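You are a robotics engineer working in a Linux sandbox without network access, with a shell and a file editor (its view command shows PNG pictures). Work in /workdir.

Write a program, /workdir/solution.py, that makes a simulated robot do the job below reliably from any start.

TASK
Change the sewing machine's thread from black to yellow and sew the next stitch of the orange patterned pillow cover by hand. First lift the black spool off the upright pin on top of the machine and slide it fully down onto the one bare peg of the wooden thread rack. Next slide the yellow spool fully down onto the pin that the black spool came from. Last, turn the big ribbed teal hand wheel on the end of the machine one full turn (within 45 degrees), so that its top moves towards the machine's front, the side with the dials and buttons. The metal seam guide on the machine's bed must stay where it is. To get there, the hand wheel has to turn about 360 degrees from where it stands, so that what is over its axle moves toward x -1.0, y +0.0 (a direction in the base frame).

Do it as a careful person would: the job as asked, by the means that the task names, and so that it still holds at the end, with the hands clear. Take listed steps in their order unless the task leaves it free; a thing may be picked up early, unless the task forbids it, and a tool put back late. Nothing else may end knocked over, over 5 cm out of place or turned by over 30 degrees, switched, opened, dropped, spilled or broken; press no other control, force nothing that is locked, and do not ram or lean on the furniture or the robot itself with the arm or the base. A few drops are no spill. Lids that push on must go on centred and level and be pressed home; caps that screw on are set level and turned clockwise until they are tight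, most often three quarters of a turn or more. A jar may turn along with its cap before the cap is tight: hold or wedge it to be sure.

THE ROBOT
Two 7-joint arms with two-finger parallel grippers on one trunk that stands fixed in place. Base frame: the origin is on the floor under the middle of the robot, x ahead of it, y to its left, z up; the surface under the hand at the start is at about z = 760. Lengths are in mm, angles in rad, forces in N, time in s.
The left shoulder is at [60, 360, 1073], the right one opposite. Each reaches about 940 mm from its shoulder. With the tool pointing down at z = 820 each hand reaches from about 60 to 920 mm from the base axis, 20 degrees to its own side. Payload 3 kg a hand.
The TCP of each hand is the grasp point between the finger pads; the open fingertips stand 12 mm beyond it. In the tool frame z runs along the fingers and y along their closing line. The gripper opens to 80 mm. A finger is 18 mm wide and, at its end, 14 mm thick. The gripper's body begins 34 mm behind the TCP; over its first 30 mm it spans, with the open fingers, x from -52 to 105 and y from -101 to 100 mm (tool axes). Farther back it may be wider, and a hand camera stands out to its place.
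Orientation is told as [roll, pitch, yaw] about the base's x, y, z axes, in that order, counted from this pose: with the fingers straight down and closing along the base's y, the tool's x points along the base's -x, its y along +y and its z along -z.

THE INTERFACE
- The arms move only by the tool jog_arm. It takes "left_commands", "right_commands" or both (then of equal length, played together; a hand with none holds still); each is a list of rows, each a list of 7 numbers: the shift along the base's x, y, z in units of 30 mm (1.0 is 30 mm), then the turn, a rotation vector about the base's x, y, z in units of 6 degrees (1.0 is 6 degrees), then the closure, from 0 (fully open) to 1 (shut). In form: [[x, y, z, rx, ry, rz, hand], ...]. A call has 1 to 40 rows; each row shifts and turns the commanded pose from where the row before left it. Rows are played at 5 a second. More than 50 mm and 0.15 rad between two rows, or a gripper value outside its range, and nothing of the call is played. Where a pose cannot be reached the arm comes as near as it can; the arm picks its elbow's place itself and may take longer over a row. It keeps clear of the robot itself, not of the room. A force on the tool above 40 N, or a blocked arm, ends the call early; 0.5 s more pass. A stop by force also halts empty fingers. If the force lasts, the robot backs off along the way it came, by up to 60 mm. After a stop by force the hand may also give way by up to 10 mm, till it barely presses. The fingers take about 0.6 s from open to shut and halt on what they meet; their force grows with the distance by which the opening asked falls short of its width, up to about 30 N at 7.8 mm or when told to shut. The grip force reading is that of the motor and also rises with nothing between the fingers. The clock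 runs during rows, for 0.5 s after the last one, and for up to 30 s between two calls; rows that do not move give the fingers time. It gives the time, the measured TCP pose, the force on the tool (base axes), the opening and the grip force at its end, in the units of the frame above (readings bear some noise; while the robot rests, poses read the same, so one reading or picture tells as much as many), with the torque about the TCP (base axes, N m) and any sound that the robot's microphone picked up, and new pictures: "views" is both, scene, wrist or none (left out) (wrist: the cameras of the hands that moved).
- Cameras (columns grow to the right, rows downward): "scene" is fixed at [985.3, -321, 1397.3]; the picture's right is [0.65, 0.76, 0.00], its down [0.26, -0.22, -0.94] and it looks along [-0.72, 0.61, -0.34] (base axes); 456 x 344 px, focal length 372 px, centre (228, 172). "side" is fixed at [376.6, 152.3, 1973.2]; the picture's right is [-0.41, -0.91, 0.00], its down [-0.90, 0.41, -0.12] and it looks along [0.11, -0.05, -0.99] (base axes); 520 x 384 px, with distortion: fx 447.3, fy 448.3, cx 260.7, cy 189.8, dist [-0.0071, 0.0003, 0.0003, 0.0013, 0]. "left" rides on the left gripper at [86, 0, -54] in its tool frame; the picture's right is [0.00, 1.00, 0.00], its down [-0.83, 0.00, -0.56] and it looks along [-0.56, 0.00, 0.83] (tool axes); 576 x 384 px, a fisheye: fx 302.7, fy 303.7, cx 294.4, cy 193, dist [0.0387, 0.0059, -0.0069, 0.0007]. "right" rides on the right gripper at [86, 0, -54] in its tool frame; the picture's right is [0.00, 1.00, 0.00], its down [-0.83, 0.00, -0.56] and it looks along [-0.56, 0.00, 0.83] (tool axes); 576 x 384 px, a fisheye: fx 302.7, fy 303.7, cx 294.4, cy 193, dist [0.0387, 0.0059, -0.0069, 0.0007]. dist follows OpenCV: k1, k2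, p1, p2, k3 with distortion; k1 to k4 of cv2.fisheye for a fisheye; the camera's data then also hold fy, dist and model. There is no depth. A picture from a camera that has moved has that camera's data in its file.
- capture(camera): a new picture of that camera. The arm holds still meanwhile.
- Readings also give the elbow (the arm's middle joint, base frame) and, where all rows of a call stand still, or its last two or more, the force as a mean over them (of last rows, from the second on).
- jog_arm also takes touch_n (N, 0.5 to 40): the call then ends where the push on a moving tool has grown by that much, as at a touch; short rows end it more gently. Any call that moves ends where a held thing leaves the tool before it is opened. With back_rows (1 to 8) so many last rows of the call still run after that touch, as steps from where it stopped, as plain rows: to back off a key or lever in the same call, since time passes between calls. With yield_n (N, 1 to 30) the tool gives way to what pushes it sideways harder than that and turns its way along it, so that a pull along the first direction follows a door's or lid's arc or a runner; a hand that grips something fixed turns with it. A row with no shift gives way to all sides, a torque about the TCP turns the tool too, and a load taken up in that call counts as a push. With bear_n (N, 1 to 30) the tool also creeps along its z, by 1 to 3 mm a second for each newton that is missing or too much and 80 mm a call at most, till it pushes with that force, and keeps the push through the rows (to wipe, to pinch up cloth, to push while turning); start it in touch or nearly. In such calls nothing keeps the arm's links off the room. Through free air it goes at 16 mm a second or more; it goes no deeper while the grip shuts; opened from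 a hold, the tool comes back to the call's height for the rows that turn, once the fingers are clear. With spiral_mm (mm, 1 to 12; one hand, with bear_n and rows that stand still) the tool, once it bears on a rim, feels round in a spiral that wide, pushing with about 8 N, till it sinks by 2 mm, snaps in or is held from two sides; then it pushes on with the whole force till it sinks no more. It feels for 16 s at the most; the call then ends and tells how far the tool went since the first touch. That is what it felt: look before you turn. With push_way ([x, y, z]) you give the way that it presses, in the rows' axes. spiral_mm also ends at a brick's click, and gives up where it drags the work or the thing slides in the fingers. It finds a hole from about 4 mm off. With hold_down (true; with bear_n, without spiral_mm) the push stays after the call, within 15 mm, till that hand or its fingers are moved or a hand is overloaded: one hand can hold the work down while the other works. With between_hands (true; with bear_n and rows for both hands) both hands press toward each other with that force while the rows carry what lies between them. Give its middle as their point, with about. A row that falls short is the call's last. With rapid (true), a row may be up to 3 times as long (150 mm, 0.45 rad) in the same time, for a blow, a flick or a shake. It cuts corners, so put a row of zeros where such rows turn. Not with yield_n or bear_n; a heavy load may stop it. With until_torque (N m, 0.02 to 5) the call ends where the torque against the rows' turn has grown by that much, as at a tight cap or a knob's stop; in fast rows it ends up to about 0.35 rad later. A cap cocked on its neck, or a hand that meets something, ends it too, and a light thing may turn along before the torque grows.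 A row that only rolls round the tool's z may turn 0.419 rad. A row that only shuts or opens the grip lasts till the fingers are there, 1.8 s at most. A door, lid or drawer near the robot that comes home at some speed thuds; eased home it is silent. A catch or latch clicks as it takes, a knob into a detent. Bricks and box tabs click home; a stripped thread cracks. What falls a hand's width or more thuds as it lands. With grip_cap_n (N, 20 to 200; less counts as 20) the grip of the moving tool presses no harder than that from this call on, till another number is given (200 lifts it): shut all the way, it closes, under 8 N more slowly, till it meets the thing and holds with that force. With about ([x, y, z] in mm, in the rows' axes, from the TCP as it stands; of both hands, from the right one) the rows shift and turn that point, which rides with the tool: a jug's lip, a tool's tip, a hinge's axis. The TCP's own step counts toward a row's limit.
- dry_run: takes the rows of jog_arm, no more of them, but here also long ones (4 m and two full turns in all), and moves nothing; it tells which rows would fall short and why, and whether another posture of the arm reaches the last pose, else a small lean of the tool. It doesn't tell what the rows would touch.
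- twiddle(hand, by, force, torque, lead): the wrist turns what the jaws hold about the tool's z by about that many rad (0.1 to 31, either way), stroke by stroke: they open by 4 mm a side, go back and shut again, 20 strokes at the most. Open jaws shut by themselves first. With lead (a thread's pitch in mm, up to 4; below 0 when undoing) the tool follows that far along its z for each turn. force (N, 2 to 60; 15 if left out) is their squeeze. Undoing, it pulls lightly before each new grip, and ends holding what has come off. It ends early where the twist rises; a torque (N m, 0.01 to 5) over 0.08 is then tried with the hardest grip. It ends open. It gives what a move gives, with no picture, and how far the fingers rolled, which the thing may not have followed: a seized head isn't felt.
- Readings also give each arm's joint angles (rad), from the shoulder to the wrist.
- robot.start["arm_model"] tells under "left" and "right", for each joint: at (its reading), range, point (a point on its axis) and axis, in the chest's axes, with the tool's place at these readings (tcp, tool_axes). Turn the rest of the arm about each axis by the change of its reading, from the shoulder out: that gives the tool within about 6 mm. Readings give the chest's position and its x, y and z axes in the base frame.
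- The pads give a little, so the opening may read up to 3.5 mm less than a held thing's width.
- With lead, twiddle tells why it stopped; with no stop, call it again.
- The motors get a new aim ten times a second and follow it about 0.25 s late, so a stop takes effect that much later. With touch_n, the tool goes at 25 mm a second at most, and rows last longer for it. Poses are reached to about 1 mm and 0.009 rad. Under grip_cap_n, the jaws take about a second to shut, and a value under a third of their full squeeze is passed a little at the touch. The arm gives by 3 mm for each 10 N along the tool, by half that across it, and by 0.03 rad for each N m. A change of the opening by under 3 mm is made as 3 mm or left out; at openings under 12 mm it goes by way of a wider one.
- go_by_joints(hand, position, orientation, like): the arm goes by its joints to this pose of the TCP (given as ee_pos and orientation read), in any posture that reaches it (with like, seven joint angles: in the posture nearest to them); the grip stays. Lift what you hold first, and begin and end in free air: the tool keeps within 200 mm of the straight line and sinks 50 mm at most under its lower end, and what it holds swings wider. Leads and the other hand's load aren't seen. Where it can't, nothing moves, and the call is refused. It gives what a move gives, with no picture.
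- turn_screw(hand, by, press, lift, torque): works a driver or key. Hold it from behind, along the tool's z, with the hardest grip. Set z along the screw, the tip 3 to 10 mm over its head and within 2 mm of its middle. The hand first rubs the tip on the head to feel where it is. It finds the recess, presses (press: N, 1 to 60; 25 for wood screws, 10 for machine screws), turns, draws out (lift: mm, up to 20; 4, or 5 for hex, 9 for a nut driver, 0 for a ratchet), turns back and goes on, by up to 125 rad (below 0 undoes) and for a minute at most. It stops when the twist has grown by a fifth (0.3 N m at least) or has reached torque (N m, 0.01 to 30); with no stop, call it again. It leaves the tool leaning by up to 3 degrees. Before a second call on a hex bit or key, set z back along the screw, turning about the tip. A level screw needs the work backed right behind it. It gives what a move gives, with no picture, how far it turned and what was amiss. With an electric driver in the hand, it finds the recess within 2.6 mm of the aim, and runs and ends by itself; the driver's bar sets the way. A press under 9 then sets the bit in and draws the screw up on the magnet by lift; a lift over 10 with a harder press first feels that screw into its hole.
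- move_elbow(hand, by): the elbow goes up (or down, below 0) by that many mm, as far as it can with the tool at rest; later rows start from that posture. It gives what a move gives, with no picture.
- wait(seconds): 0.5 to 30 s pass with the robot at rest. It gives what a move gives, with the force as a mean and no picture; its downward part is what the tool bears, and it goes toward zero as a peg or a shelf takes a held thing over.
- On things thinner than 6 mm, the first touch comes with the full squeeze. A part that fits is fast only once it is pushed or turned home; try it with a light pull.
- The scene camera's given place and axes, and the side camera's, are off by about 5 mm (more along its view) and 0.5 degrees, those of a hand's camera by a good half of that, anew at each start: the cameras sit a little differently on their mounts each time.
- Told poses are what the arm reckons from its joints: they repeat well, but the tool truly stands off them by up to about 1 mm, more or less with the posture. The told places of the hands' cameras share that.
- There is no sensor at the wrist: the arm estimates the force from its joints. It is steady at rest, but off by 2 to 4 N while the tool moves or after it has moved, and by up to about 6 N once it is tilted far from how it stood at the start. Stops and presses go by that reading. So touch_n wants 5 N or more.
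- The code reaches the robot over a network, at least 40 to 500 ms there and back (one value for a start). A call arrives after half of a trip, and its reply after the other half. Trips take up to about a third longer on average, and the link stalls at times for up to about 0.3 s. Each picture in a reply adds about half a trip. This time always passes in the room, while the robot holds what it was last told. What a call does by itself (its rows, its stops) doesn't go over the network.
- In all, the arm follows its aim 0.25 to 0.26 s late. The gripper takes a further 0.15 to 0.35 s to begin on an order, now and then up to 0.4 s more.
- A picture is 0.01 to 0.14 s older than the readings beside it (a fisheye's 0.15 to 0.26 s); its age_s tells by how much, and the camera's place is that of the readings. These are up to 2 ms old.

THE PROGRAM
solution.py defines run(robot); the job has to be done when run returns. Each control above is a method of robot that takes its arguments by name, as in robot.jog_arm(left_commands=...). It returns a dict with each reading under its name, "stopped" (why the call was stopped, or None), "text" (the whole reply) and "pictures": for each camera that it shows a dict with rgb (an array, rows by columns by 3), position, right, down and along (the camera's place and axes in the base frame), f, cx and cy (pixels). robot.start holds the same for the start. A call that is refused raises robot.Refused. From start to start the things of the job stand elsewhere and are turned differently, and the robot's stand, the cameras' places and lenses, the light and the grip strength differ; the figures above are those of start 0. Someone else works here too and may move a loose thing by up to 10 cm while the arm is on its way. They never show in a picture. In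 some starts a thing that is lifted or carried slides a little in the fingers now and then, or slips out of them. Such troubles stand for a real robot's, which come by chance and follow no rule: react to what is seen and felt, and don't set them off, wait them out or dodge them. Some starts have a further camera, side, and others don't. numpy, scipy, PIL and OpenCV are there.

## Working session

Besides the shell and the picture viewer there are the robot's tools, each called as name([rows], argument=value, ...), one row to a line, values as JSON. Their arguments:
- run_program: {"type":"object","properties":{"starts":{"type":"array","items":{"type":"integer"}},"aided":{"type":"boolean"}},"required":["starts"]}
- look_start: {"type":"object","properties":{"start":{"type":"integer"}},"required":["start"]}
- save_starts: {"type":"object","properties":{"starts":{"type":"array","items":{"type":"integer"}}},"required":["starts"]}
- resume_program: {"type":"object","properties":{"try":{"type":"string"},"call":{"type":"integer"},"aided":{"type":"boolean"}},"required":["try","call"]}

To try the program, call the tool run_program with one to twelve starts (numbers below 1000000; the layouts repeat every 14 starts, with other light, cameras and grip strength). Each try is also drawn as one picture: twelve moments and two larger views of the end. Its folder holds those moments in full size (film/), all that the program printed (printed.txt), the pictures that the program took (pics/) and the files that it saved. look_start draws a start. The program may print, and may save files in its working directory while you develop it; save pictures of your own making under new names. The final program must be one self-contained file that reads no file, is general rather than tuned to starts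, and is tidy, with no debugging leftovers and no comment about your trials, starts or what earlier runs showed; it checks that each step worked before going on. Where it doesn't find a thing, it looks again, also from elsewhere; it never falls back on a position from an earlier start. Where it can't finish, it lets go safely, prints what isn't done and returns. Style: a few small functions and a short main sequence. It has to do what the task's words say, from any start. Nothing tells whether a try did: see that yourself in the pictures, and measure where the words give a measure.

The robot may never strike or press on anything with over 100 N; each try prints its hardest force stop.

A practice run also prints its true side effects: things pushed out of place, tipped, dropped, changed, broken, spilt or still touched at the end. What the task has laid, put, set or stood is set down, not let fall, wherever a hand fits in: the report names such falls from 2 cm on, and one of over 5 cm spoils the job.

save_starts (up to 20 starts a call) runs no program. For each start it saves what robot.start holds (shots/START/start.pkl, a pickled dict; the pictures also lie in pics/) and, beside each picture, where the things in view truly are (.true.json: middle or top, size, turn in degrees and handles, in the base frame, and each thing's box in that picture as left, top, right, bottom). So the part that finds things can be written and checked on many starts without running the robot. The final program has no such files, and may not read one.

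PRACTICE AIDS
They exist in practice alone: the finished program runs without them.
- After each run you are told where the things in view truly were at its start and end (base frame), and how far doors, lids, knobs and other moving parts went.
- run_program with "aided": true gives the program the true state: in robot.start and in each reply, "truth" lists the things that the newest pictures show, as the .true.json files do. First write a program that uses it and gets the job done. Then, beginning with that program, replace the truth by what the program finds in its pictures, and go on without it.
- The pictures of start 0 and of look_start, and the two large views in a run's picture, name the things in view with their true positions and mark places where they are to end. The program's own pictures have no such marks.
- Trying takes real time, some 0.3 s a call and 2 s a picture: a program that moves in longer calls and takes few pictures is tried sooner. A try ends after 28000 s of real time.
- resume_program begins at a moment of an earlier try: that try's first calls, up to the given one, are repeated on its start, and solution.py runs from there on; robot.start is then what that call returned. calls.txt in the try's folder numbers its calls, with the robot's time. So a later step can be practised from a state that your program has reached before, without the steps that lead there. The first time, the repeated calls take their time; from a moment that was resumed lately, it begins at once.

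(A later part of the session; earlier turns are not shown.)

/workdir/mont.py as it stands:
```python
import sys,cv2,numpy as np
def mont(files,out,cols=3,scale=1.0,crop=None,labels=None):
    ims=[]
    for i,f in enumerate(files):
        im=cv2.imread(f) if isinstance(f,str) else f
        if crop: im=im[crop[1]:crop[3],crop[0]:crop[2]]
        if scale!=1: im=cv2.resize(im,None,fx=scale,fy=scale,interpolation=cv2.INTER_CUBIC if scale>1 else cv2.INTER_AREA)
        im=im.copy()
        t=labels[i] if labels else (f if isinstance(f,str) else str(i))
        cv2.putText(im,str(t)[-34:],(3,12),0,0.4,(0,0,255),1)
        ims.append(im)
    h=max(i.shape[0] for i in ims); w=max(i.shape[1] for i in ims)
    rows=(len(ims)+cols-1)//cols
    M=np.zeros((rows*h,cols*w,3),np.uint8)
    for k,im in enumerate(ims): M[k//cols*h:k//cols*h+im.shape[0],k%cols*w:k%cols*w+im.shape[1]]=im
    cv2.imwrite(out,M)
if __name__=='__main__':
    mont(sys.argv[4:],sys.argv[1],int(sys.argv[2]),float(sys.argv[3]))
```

View /workdir/view/a.png

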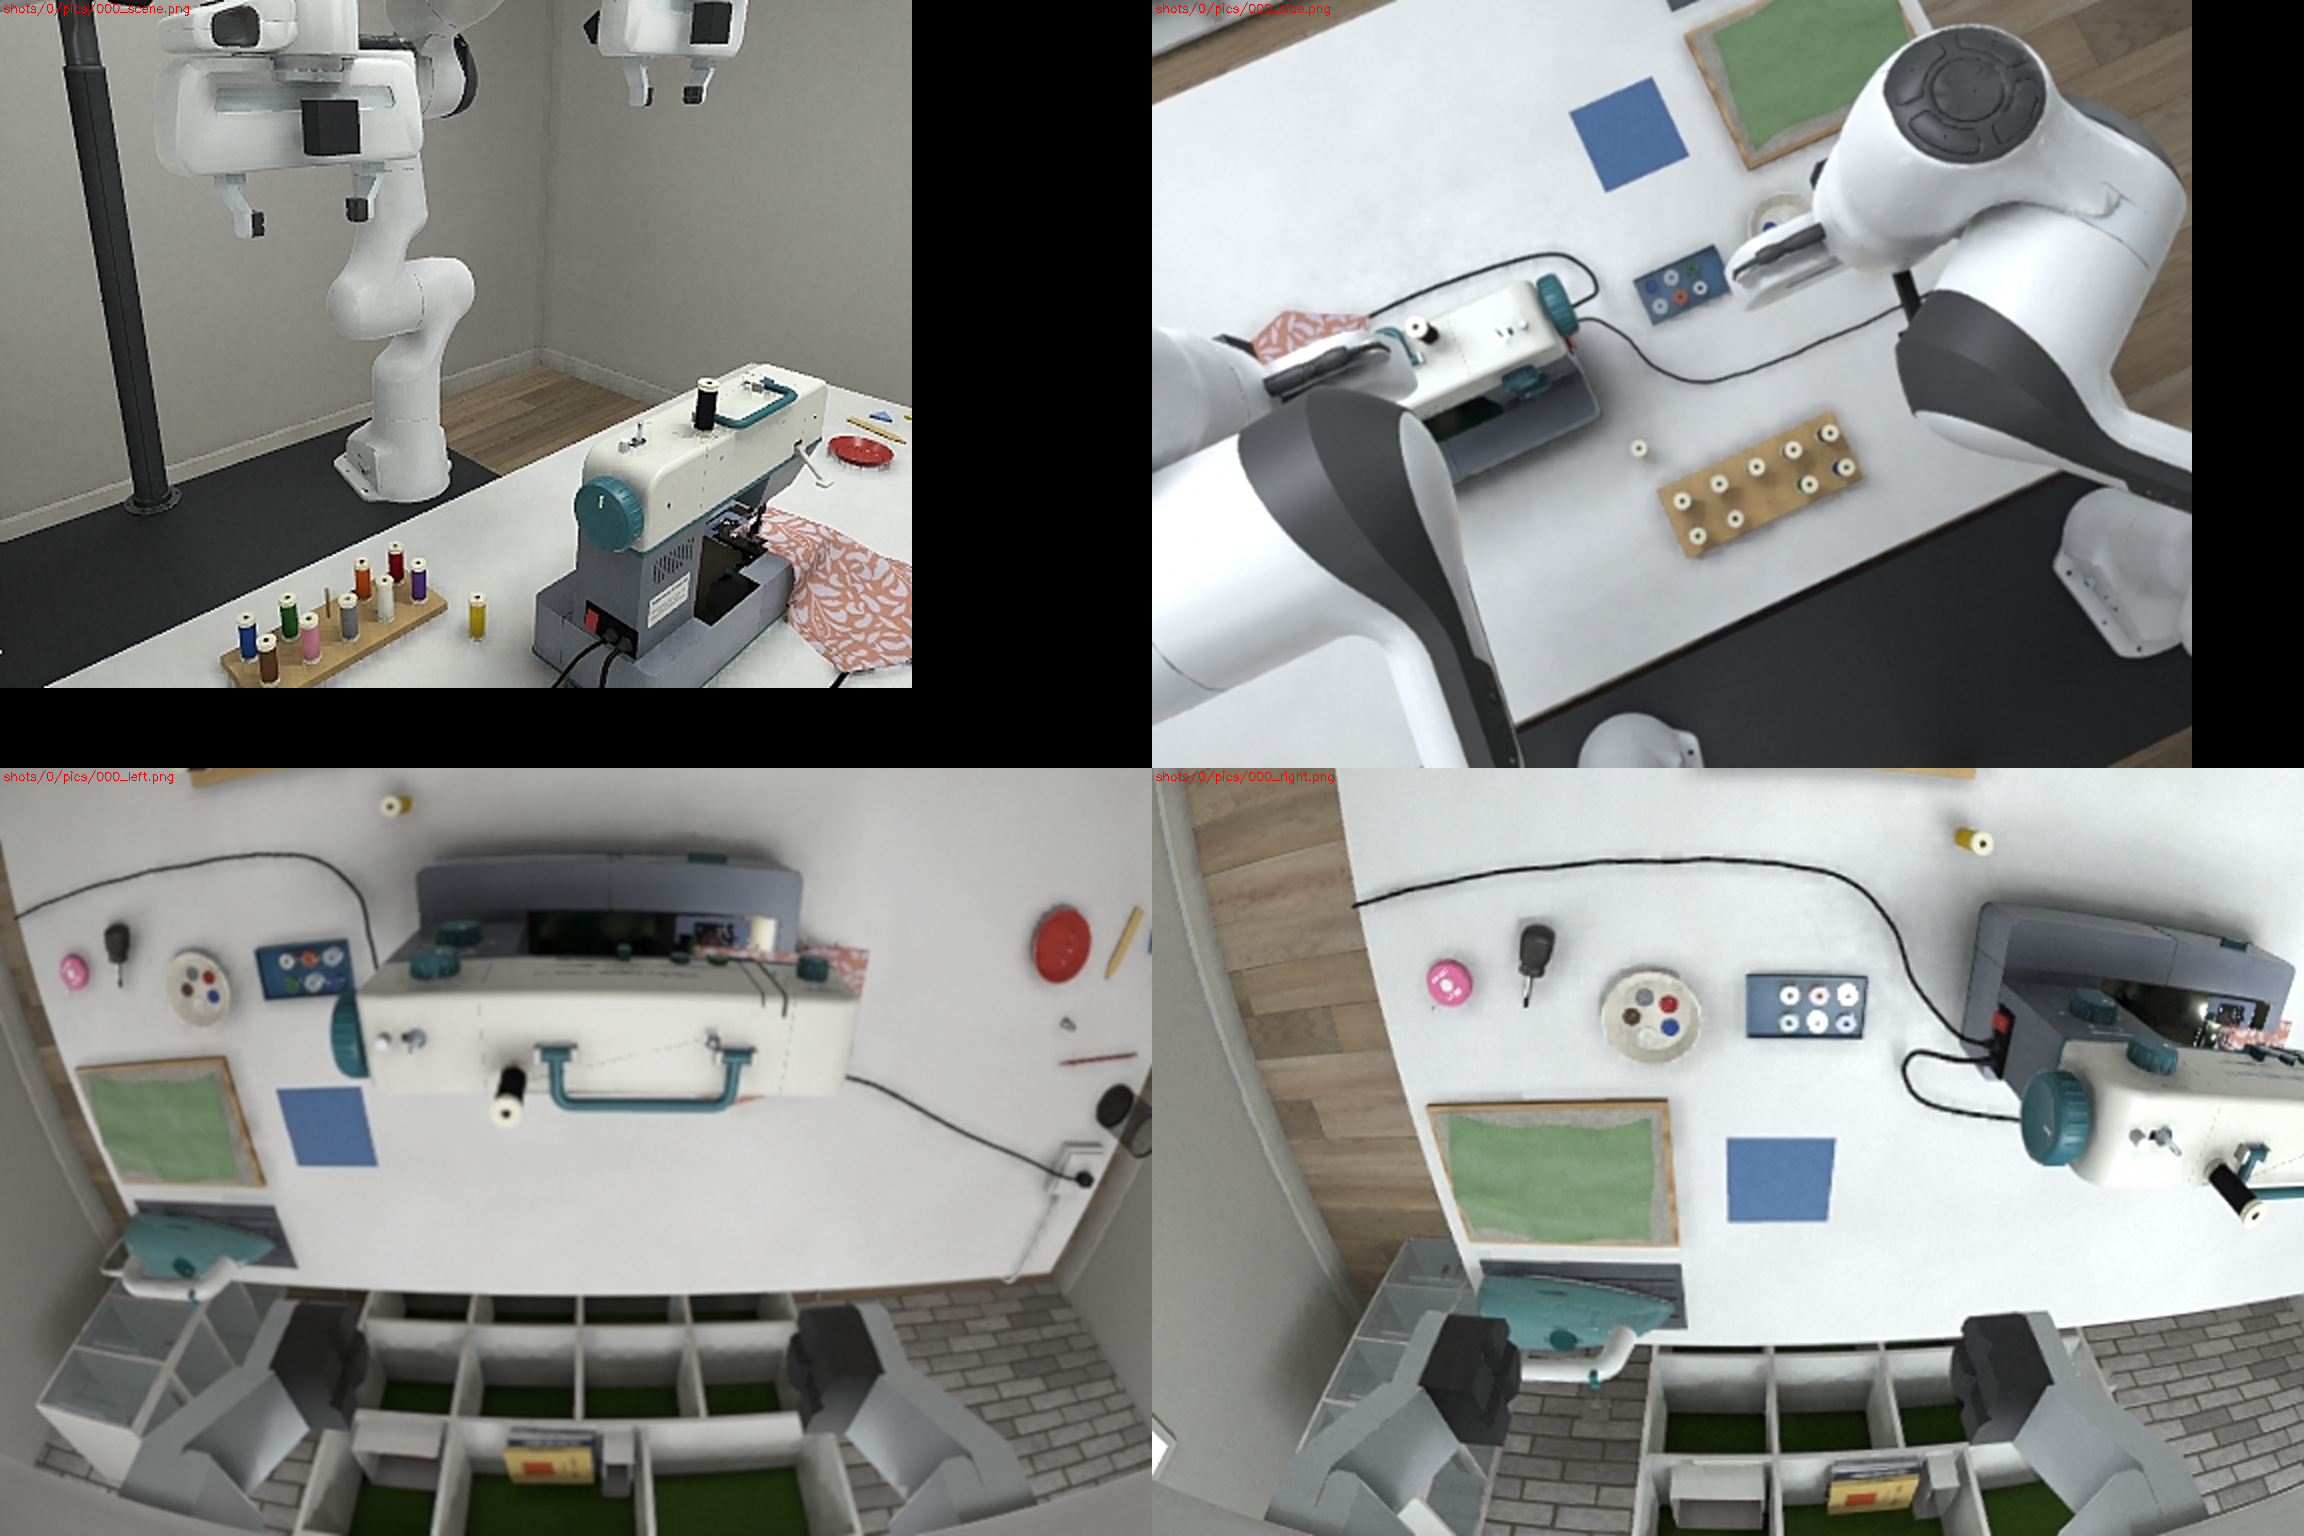

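View /workdir/view/b.png

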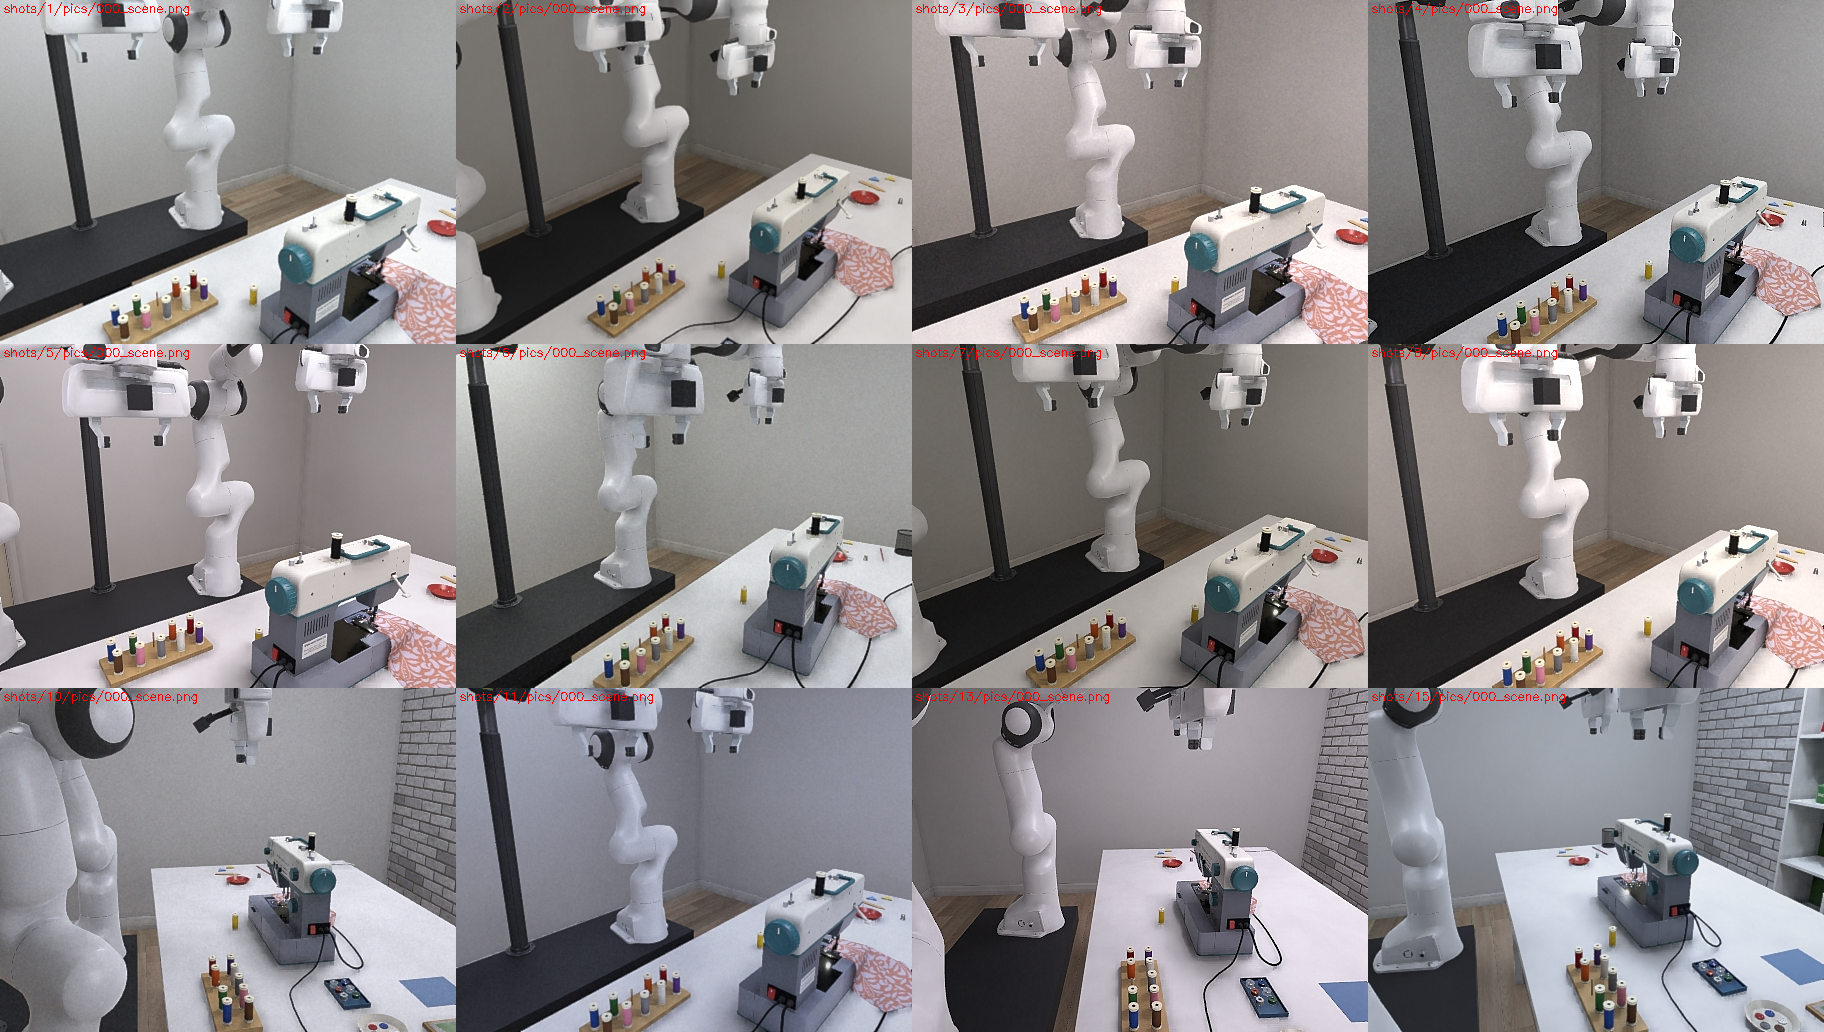

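View /workdir/view/c.png

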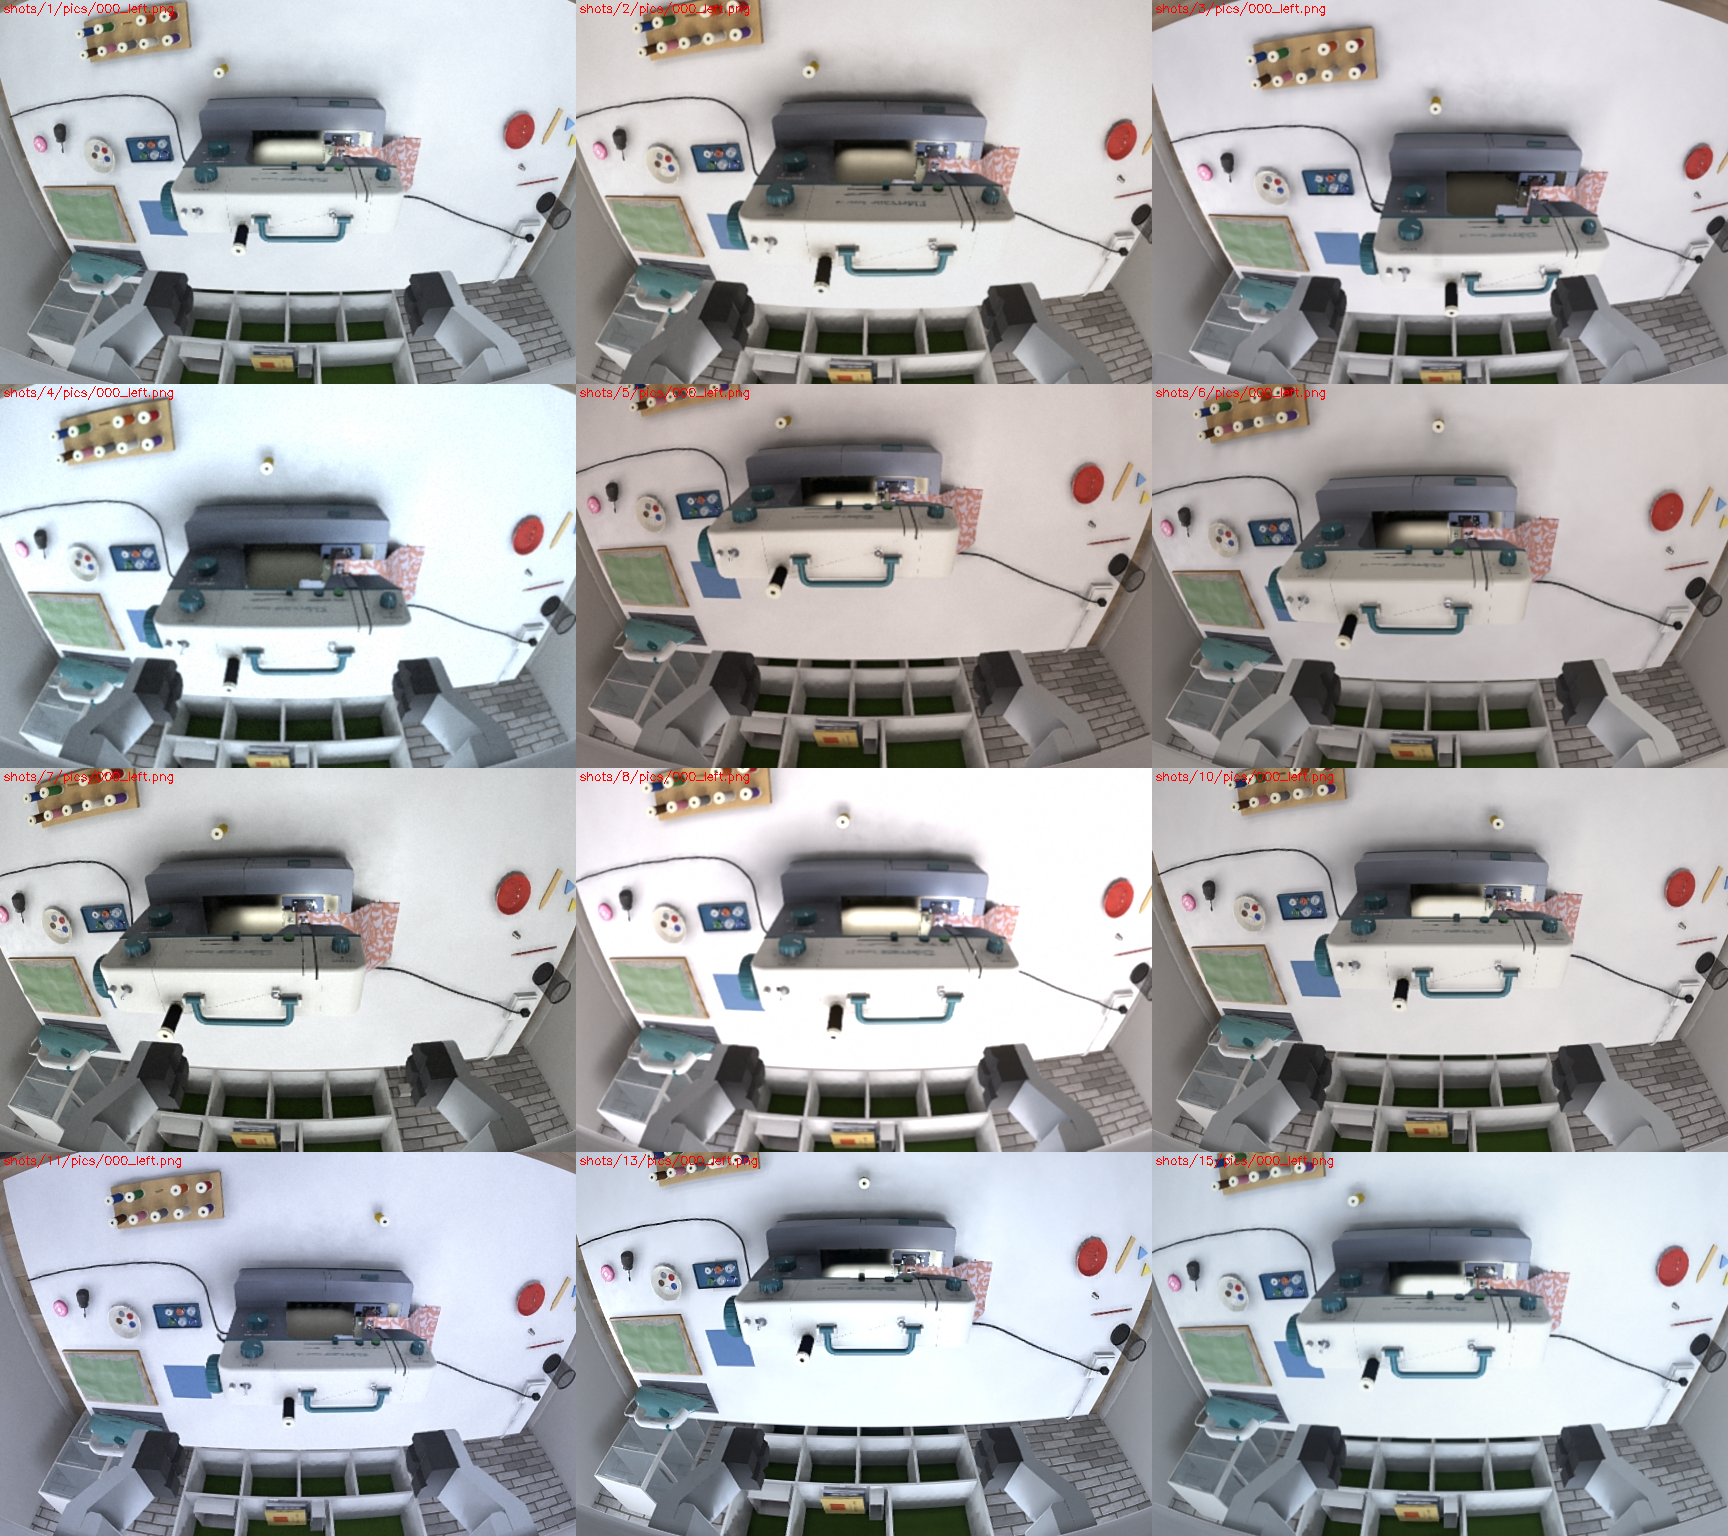

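```bash
cd /workdir; cat > base_dev.py <<'E'
import numpy as np, cv2, pickle
from scipy.spatial.transform import Rotation as Rot
DOWN = np.diag([-1., 1., -1.])
def rz(a): return Rot.from_rotvec([0,0,a]).as_matrix()
def ry(a): return Rot.from_rotvec([0,a,0]).as_matrix()
def rx(a): return Rot.from_rotvec([a,0,0]).as_matrix()
class Arm:
    def __init__(s, robot, side):
        s.robot, s.side, s.r, s.c = robot, side, robot.start, 0.0
    def __getitem__(s,k): return np.array(s.r[s.side+'_'+k])
    @property
    def p(s): return s['ee_pos']
    @property
    def R(s): return Rot.from_euler('xyz', s['orientation']).as_matrix() @ DOWN
    def jog(s, rows, **kw):
        s.r = s.robot.jog_arm(**{s.side+'_commands': [list(map(float,r)) for r in rows]}, **kw)
        return s.r
    def rows(s,p,R=None,step=35,turn=0.13):
        d = np.array(p)-s.p
        w = np.zeros(3) if R is None else Rot.from_matrix(R@s.R.T).as_rotvec()
        n = max(1,int(np.ceil(max(np.linalg.norm(d)/step, np.linalg.norm(w)/turn))))
        return [[*(d/n/30), *(np.degrees(w)/n/6), s.c]]*n
    def move(s,p,R=None,step=35,turn=0.13,**kw):
        rows=s.rows(p,R,step,turn)
        while rows:
            s.jog(rows[:40],**kw); rows=rows[40:]
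        s.show('move',np.round(s.p-p,1))
    def grip(s,w,**kw):
        s.c=1-w/80
        s.jog([[0]*6+[s.c]]*3,**kw); s.show('grip')
    def show(s,*a):
        print(*a,'t',s.r['clock'],'p',s.p,'o',s['orientation'],'F',s['force'],'M',s['moment'],'w',s['grip_width'],s['finger_force'],'q',s['joint angles'],s.r['stopped'])
    def snap(s,tag,cam=None):
        r=s.robot.capture(camera=cam or s.side)
        LOG.append(dict(tag=tag,pic=r['pictures'][cam or s.side],p=s.p,R=s.R,truth=r.get('truth')))
        return r
LOG=[]
def save(): pickle.dump(LOG,open('log.pkl','wb'))
E
cat base_dev.py > solution.py; cat >> solution.py <<'E'
def run(robot):
    T=robot.start['truth']
    print(type(T), T if not isinstance(T,list) else T[:2])
    if isinstance(T,dict): T=T['things']
    pin=np.array([t['top'] for t in T if t['name']=='spool pin'][0])
    peg=np.array([t['top'] for t in T if 'peg' in t['name']][0])
    yel=np.array([t['centre'] for t in T if t['name']=='thread spool' and t['centre'][2]<900][0])
    wh=np.array([t['centre'] for t in T if t['name']=='hand wheel'][0])
    L=Arm(robot,'left'); Rr=Arm(robot,'right')
    try:
        Rr.move([400,-350,1250],DOWN)
        L.move(pin+[0,0,160],DOWN); L.snap('pin160')
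        L.move(pin+[0,0,90],DOWN); L.snap('pin90')
        L.grip(45)
        L.move(pin+[0,0,42],DOWN,step=15); L.snap('pin42open')
        L.grip(0); L.snap('pin42shut'); print(L.r['text'])
        L.move(pin+[0,0,72],DOWN,step=10); L.snap('lift30')
        L.move(pin+[0,0,125],DOWN,step=10); L.snap('lift83')
        L.move([peg[0],peg[1],1180],DOWN); L.snap('rackhigh')
        L.move(peg+[0,0,200],DOWN); L.snap('rack200')
        L.move(peg+[0,0,110],DOWN); L.snap('rack110')
        L.move(peg+[0,0,42],DOWN,step=5,touch_n=6); print(L.r['text']); L.snap('racktouch'); L.snap('scene','scene')
    finally:
        save()
E
```

```text
(no output)
```

run_program(starts=[0], aided=true)

```text
start 0: the program ran to its end; ended at 23 s after 23 calls; force stops 0; side effects: spool black is still touched; picture: runs/002_start0/film.png
truly, at the start (base frame, mm): thread spool middle [622.0, 322.0, 1082.0], turned -90.0 degrees; middle front peg of the thread rack top [306.0, 50.0, 773.0], turned -90.0 degrees; thread spool middle [438.0, 177.0, 788.0], turned -58.0 degrees; spool pin top [622.0, 322.0, 1054.0], turned -90.0 degrees; hand wheel middle [608.0, 190.0, 1006.0], turned to 0.0 degrees (shut 0.0, open 360.0); magnetic seam guide middle [608.0, 476.0, 846.0], turned -90.0 degrees; carrying handle middle [635.0, 415.0, 1060.0], turned to -0.0 degrees (shut 0.0, open 90.0); winder spindle middle [592.0, 254.0, 1062.0], turned to -0.0 degrees (shut 0.0, open 360.0); take-up lever middle [559.0, 511.0, 1018.0], slid to -0.0 (shut -38.0, open 2.0); stitch pattern dial middle [551.0, 260.0, 1008.0], turned to -60.0 degrees (shut -60.0, open 60.0); speed slider middle [554.0, 402.0, 982.0], slid to 0.0 (shut 0.0, open 48.0); reverse button middle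 [558.0, 446.0, 981.0], slid to -0.0 (shut 0.0, open 4.0); thread tension dial middle [551.0, 545.0, 1008.0], turned to 0.0 degrees (shut -80.0, open 80.0); sew button middle [558.0, 476.0, 981.0], slid to -0.0 (shut 0.0, open 4.0)
truly, at the end (base frame, mm): thread spool middle [306.0, 50.0, 851.0], turned -90.0 degrees; middle front peg of the thread rack top [306.0, 50.0, 773.0], turned -90.0 degrees; thread spool middle [438.0, 177.0, 788.0], turned -58.0 degrees; spool pin top [622.0, 322.0, 1054.0], turned -90.0 degrees; hand wheel middle [608.0, 190.0, 1006.0], turned to 0.1 degrees (shut 0.0, open 360.0); magnetic seam guide middle [608.0, 476.0, 846.0], turned -90.0 degrees; thread spool middle [354.0, 50.0, 802.0], turned -90.0 degrees; thread spool middle [306.0, -2.0, 802.0], turned -90.0 degrees; thread spool middle [306.0, 102.0, 802.0], turned -90.0 degrees; thread spool middle [354.0, -2.0, 802.0], turned -90.0 degrees; thread spool middle [354.0, 102.0, 802.0], turned -90.0 degrees; thread rack middle [330.0, 50.0, 788.0], turned -90.0 degrees; thread spool middle [306.0, -54.0, 802.0], turned -90.0 degrees; thread spool middle [306.0, 154.0, 802.0], turned -90.0 degrees; thread spool middle [354.0, -54.0, 802.0], turned -90.0 degrees; thread spool middle [354.0, 154.0, 802.0], turned -90.0 degrees
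truly, parts that move: hand wheel turns from 0 (shut) to 360 (open) degrees: 0 at the start, 0 to 0.1 on the way, 0.1 at the end; carrying handle turns from 0 (shut) to 90 (open) degrees: -0 at the start, -0 to -0 on the way, -0 at the end; winder spindle turns from 0 (shut) to 360 (open) degrees: -0 at the start, -0 to -0 on the way, -0 at the end; take-up lever slides from -38 (shut) to 2 (open) mm: -0 at the start, -0 to -0 on the way, -0 at the end; stitch pattern dial turns from -60 (shut) to 60 (open) degrees: -60 at the start, -60 to -60 on the way, -60 at the end; speed slider slides from 0 (shut) to 48 (open) mm: 0 at the start, 0 to 0 on the way, 0 at the end; reverse button slides from 0 (shut) to 4 (open) mm: -0 at the start, -0 to -0 on the way, -0 at the end; thread tension dial turns from -80 (shut) to 80 (open) degrees: 0 at the start, 0 to 0 on the way, 0 at the end
.1
right_finger_force: 0.0
right_joint angles: [0.367, -0.691, -0.223, 2.231, -0.143, 1.59, 0.19]
right_elbow: [-63.9, -427.0, 1368.0]
left joints allow a turn about the tool's z of: [3.665, -1.92]
chest position: [-0.1, 0.0, 1073.1]
chest axes: [[1.0, 0.0, 0.0], [0.0, 1.0, 0.0], [0.0, 0.0, 1.0]]
move [ 0.2  0.  -0.2] t 12.4 p [ 622.2  322.  1125.8] o [0.001 0.002 0.   ] F [-2.7  1.7 -2.5] M [-0.23 -0.01  0.11] w 21.3 29.7 q [ 0.08   0.014 -0.012  1.908 -0.002  1.222  0.07 ] None
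move [ 0.1 -0.4  0.4] t 14.4 p [ 622.1  321.6 1179.4] o [0.001 0.    0.   ] F [-0.5  2.6 -1.9] M [-0.22 -0.05 -0.12] w 21.3 29.9 q [ 0.08   0.002 -0.01   1.789 -0.002  1.353  0.068] None
move [-0.1  0.4 -1. ] t 17.6 p [ 305.9   50.4 1179. ] o [ 0.001 -0.002  0.   ] F [-0.4  0.3 -1.3] M [-0.1   0.08  0.06] w 21.3 29.9 q [ 0.375 -0.578  0.415  2.302  0.225  1.382  0.688] None
move [0.8 0.  0.4] t 19.6 p [306.8  50.  973.4] o [-0.003 -0.003  0.   ] F [ 0.   0.3 -1.8] M [-0.32  0.01  0.14] w 21.3 29.7 q [ 0.372 -0.361  0.546  2.681  0.262  0.785  0.703] None
move [-0.5 -1.1  0. ] t 21.2 p [305.5  48.9 883. ] o [0.002 0.002 0.   ] F [-2.6  3.  -2. ] M [-0.38 -0.37  0.13] w 21.3 29.8 q [ 0.298 -0.089  0.627  2.738  0.113  0.48   0.822] None
move [-0.3 -0.1 50.1] t 23.1 p [305.7  49.9 865.1] o [0.002 0.002 0.   ] F [ 0.1  0.3 -1.2] M [-0.14 -0.08  0.12] w 21.3 29.5 q [ 0.279 -0.019  0.628  2.742  0.031  0.419  0.878] stopped in row 5 (left hand): the force on the tool changed by as much as was asked; the commanded pose now lies on the row's line, as far along as the tool got
clock: 23.1
left_ee_pos: [305.7, 49.9, 865.1]
left_orientation: [0.002, 0.002, 0.0]
left_force: [0.1, 0.3, -1.2]
left_moment: [-0.14, -0.08, 0.12]
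left_grip_width: 21.3
left_finger_force: 29.5
left_joint angles: [0.279, -0.019, 0.628, 2.742, 0.031, 0.419, 0.878]
left_elbow: [104.9, 297.1, 1389.9]
right_ee_pos: [400.2, -349.4, 1250.3]
right_orientation: [0.0, 0.0, 0.0]
right_force: [0.1, -1.1, -2.5]
right_moment: [0.02, -0.01, 0.17]
right_grip_width: 80.1
right_finger_force: 0.0
right_joint angles: [0.367, -0.691, -0.223, 2.231, -0.143, 1.59, 0.19]
right_elbow: [-63.9, -427.0, 1368.0]
left joints allow a turn about the tool's z of: [4.538, -1.222]
chest position: [-0.2, 0.1, 1073.1]
chest axes: [[1.0, 0.0, 0.0001], [0.0, 1.0, -0.0001], [-0.0001, 0.0001, 1.0]]
stopped in row 5 (left hand): the force on the tool changed by as much as was asked; the commanded pose now lies on the row's line, as far along as the tool got
```

```bash
cd /workdir; ls runs/002_start0 runs/002_start0/pics; head -c 2500 runs/002_start0/printed.txt | tail -c 1500; cat runs/002_start0/calls.txt | head -30; python3 mont.py view/a.png 3 1 runs/002_start0/pics/*left.png
```

```text
runs/002_start0:
calls.txt
film
film.png
log.pkl
pics
printed.txt
solution.py

runs/002_start0/pics:
000_left.json
000_left.png
000_right.json
000_right.png
000_scene.json
000_scene.png
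000_side.json
000_side.png
003_left.json
003_left.png
006_left.json
006_left.png
009_left.json
009_left.png
012_left.json
012_left.png
014_left.json
014_left.png
016_left.json
016_left.png
019_left.json
019_left.png
021_left.json
021_left.png
023_left.json
023_left.png
026_left.json
026_left.png
027_scene.json
027_scene.png
] t 9.0 p [ 621.5  322.5 1096.4] o [0.001 0.    0.   ] F [ 0.2 -1.1 -1.4] M [ 0.   -0.02  0.12] w 45.0 0.2 q [ 0.08   0.028 -0.014  1.969  0.     1.147  0.066] None
grip t 11.0 p [ 621.5  322.5 1096.3] o [0.001 0.    0.   ] F [ 0.6 -0.9 -1.1] M [-0.01  0.03  0.1 ] w 21.3 30.2 q [ 0.08   0.026 -0.014  1.97   0.     1.145  0.066] None
clock: 11.0
left_ee_pos: [621.5, 322.5, 1096.3]
left_orientation: [0.001, 0.0, 0.0]
left_force: [0.6, -0.9, -1.1]
left_mean force: [0.74, -0.85, -1.12]
left_moment: [-0.01, 0.03, 0.1]
left_grip_width: 21.3
left_finger_force: 30.2
left_joint angles: [0.08, 0.026, -0.014, 1.97, 0.0, 1.145, 0.066]
left_elbow: [151.1, 354.1, 1386.9]
right_ee_pos: [400.3, -349.5, 1250.2]
right_orientation: [0.0, 0.0, 0.0]
right_force: [-1.2, -0.3, -1.8]
right_mean force: [-1.23, -0.32, -1.86]
right_moment: [0.18, -0.19, 0.11]
right_grip_width: 80.1
right_finger_force: 0.0
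right_joint angles: [0.367, -0.691, -0.223, 2.231, -0.143, 1.59, 0.19]
right_elbow: [-63.9, -427.0, 1368.0]
left joints allow a turn about the tool's z of: [3.665, -1.92]
chest position: [-0.1, 0.0, 1073.1]
chest axes: [[1.0, 0.0, 0.0], [0.0, 1.0, 0.0], [0.0, 0.0, 1.0]]
move [ 0.2  0.  -0.2] t 12.4 p [ 622.2  322.  1125.8] o [0.001 0.002 0.   ] F [-2.7  1.7 -2.5] M [-0.23 -0.01  0.11] w 21.3 29.7 q [ 0.08   0.014 -0.012  1.908 -0.002  1.222  0.07 ] None
move [ 0.1 -0.4  0.4] t 14.4 p [ 622.1  321.6 1179.4] o [0.001 0.    0.   ] F [-0.5  2.6 -1.9] M [-0.22 -0.05 -0.12] w 21.3 29.9 q [ 0.08   0.002 -0.01 2.6 s jog_arm
2 4.4 s jog_arm
3 4.5 s capture
4 5.6 s jog_arm
5 5.7 s capture
6 7.6 s jog_arm
7 9.0 s jog_arm
8 9.1 s capture
9 11.0 s jog_arm
10 11.1 s capture
11 12.4 s jog_arm
12 12.6 s capture
13 14.4 s jog_arm
14 14.6 s capture
15 17.6 s jog_arm
16 17.8 s capture
17 19.6 s jog_arm
18 19.8 s capture
19 21.2 s jog_arm
20 21.3 s capture
21 23.1 s jog_arm
22 23.2 s capture
23 23.4 s capture
```

View /workdir/view/a.png

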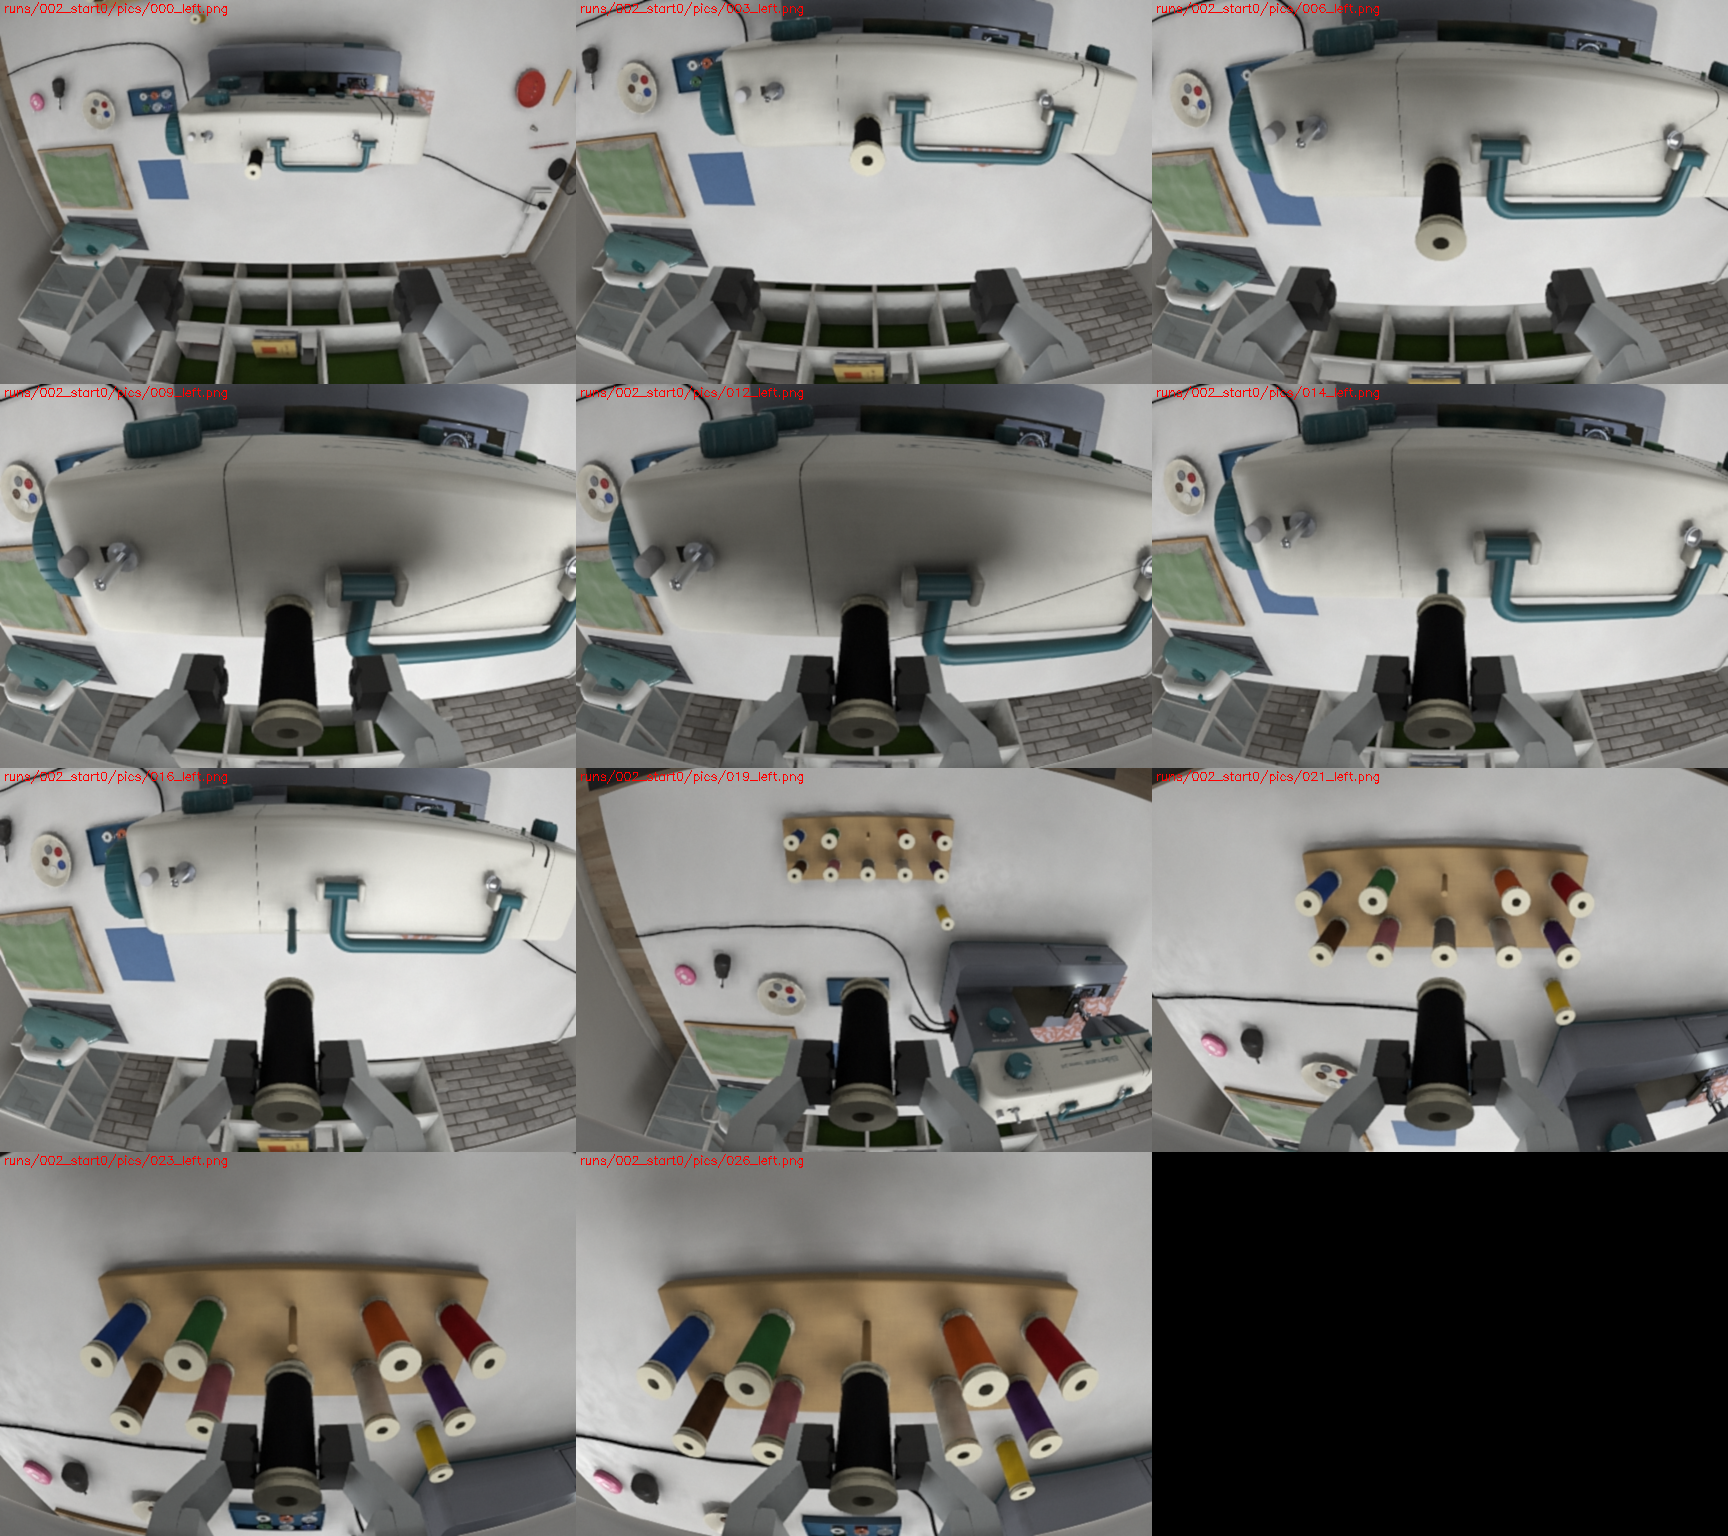

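```bash
cd /workdir; cat > camlib.py <<'E'
import numpy as np, cv2, json, pickle
def basis(pic): 
    M=np.array([pic['right'],pic['down'],pic['along']],float)
    u,_,v=np.linalg.svd(M); return u@v
def project(pic,P):
    q=(np.asarray(P,float)-pic['position'])@basis(pic).T
    r=np.hypot(q[...,0],q[...,1])+1e-9
    if pic.get('model')=='fisheye':
        t=np.arctan2(r,q[...,2]); k=pic['dist']
        s=t*(1+k[0]*t**2+k[1]*t**4+k[2]*t**6+k[3]*t**8)/r
    else: s=1/q[...,2]
    return np.stack([pic['cx']+pic['f']*s*q[...,0],pic['cy']+pic.get('fy',pic['f'])*s*q[...,1]],-1)
def ray(pic,uv):
    uv=np.asarray(uv,float)
    x=(uv[...,0]-pic['cx'])/pic['f']; y=(uv[...,1]-pic['cy'])/pic.get('fy',pic['f'])
    if pic.get('model')=='fisheye':
        d=np.hypot(x,y)+1e-12; t=d.copy(); k=pic['dist']
        for _ in range(8): t=d/(1+k[0]*t**2+k[1]*t**4+k[2]*t**6+k[3]*t**8)
        q=np.stack([np.sin(t)*x/d,np.sin(t)*y/d,np.cos(t)],-1)
    else:
        q=np.stack([x,y,np.ones_like(x)],-1); q/=np.linalg.norm(q,axis=-1,keepdims=True)
    return q@basis(pic)
def ortho(pic,o,ex,ey,ext,res):
    a=np.arange(ext[0],ext[1]+1e-6,res); b=np.arange(ext[2],ext[3]+1e-6,res)
    P=np.array(o,float)+a[None,:,None]*np.array(ex,float)+b[:,None,None]*np.array(ey,float)
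    uv=project(pic,P).astype(np.float32)
    return cv2.remap(pic['rgb'],uv[...,0],uv[...,1],cv2.INTER_CUBIC)
def grid(im,ext,res,step=10):
    im=np.ascontiguousarray(im[...,::-1])
    for v in np.arange(np.ceil(ext[0]/step)*step,ext[1],step):
        x=int(round((v-ext[0])/res)); im[::3,x]=(0,255,0) if v else (0,0,255); cv2.putText(im,'%d'%v,(x+1,im.shape[0]-3),0,0.35,(255,0,255),1)
    for v in np.arange(np.ceil(ext[2]/step)*step,ext[3],step):
        y=int(round((v-ext[2])/res)); im[y,::3]=(0,255,0) if v else (0,0,255); cv2.putText(im,'%d'%v,(0,y+10),0,0.35,(255,0,255),1)
    return im
E
python3 - <<'E'
from camlib import *
from mont import mont
L={l['tag']:l for l in pickle.load(open('runs/002_start0/log.pkl','rb'))}
ims=[]
ext=(-20,20,-15,70)
for tag,o in (('pin90',(622,322,1054)),('pin42shut',(622,322,1054)),('lift83',(622,322,1054)),('rack110',(306,50,773)),('racktouch',(306,50,773))):
    ims.append(grid(ortho(L[tag]['pic'],o,(0,1,0),(0,0,1),ext,0.15),ext,0.15))
ext=(-20,20,-20,20)
for tag,o in (('pin160',(622,322,1110)),('pin90',(622,322,1110)),('pin42shut',(622,322,1110)),('rack110',(306,102,829)),('rack110',(306,50,815))):
    ims.append(grid(ortho(L[tag]['pic'],o,(0,1,0),(1,0,0),ext,0.15),ext,0.15))
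mont(ims,'view/a.png',5)
E
```

```text
(no output)
```

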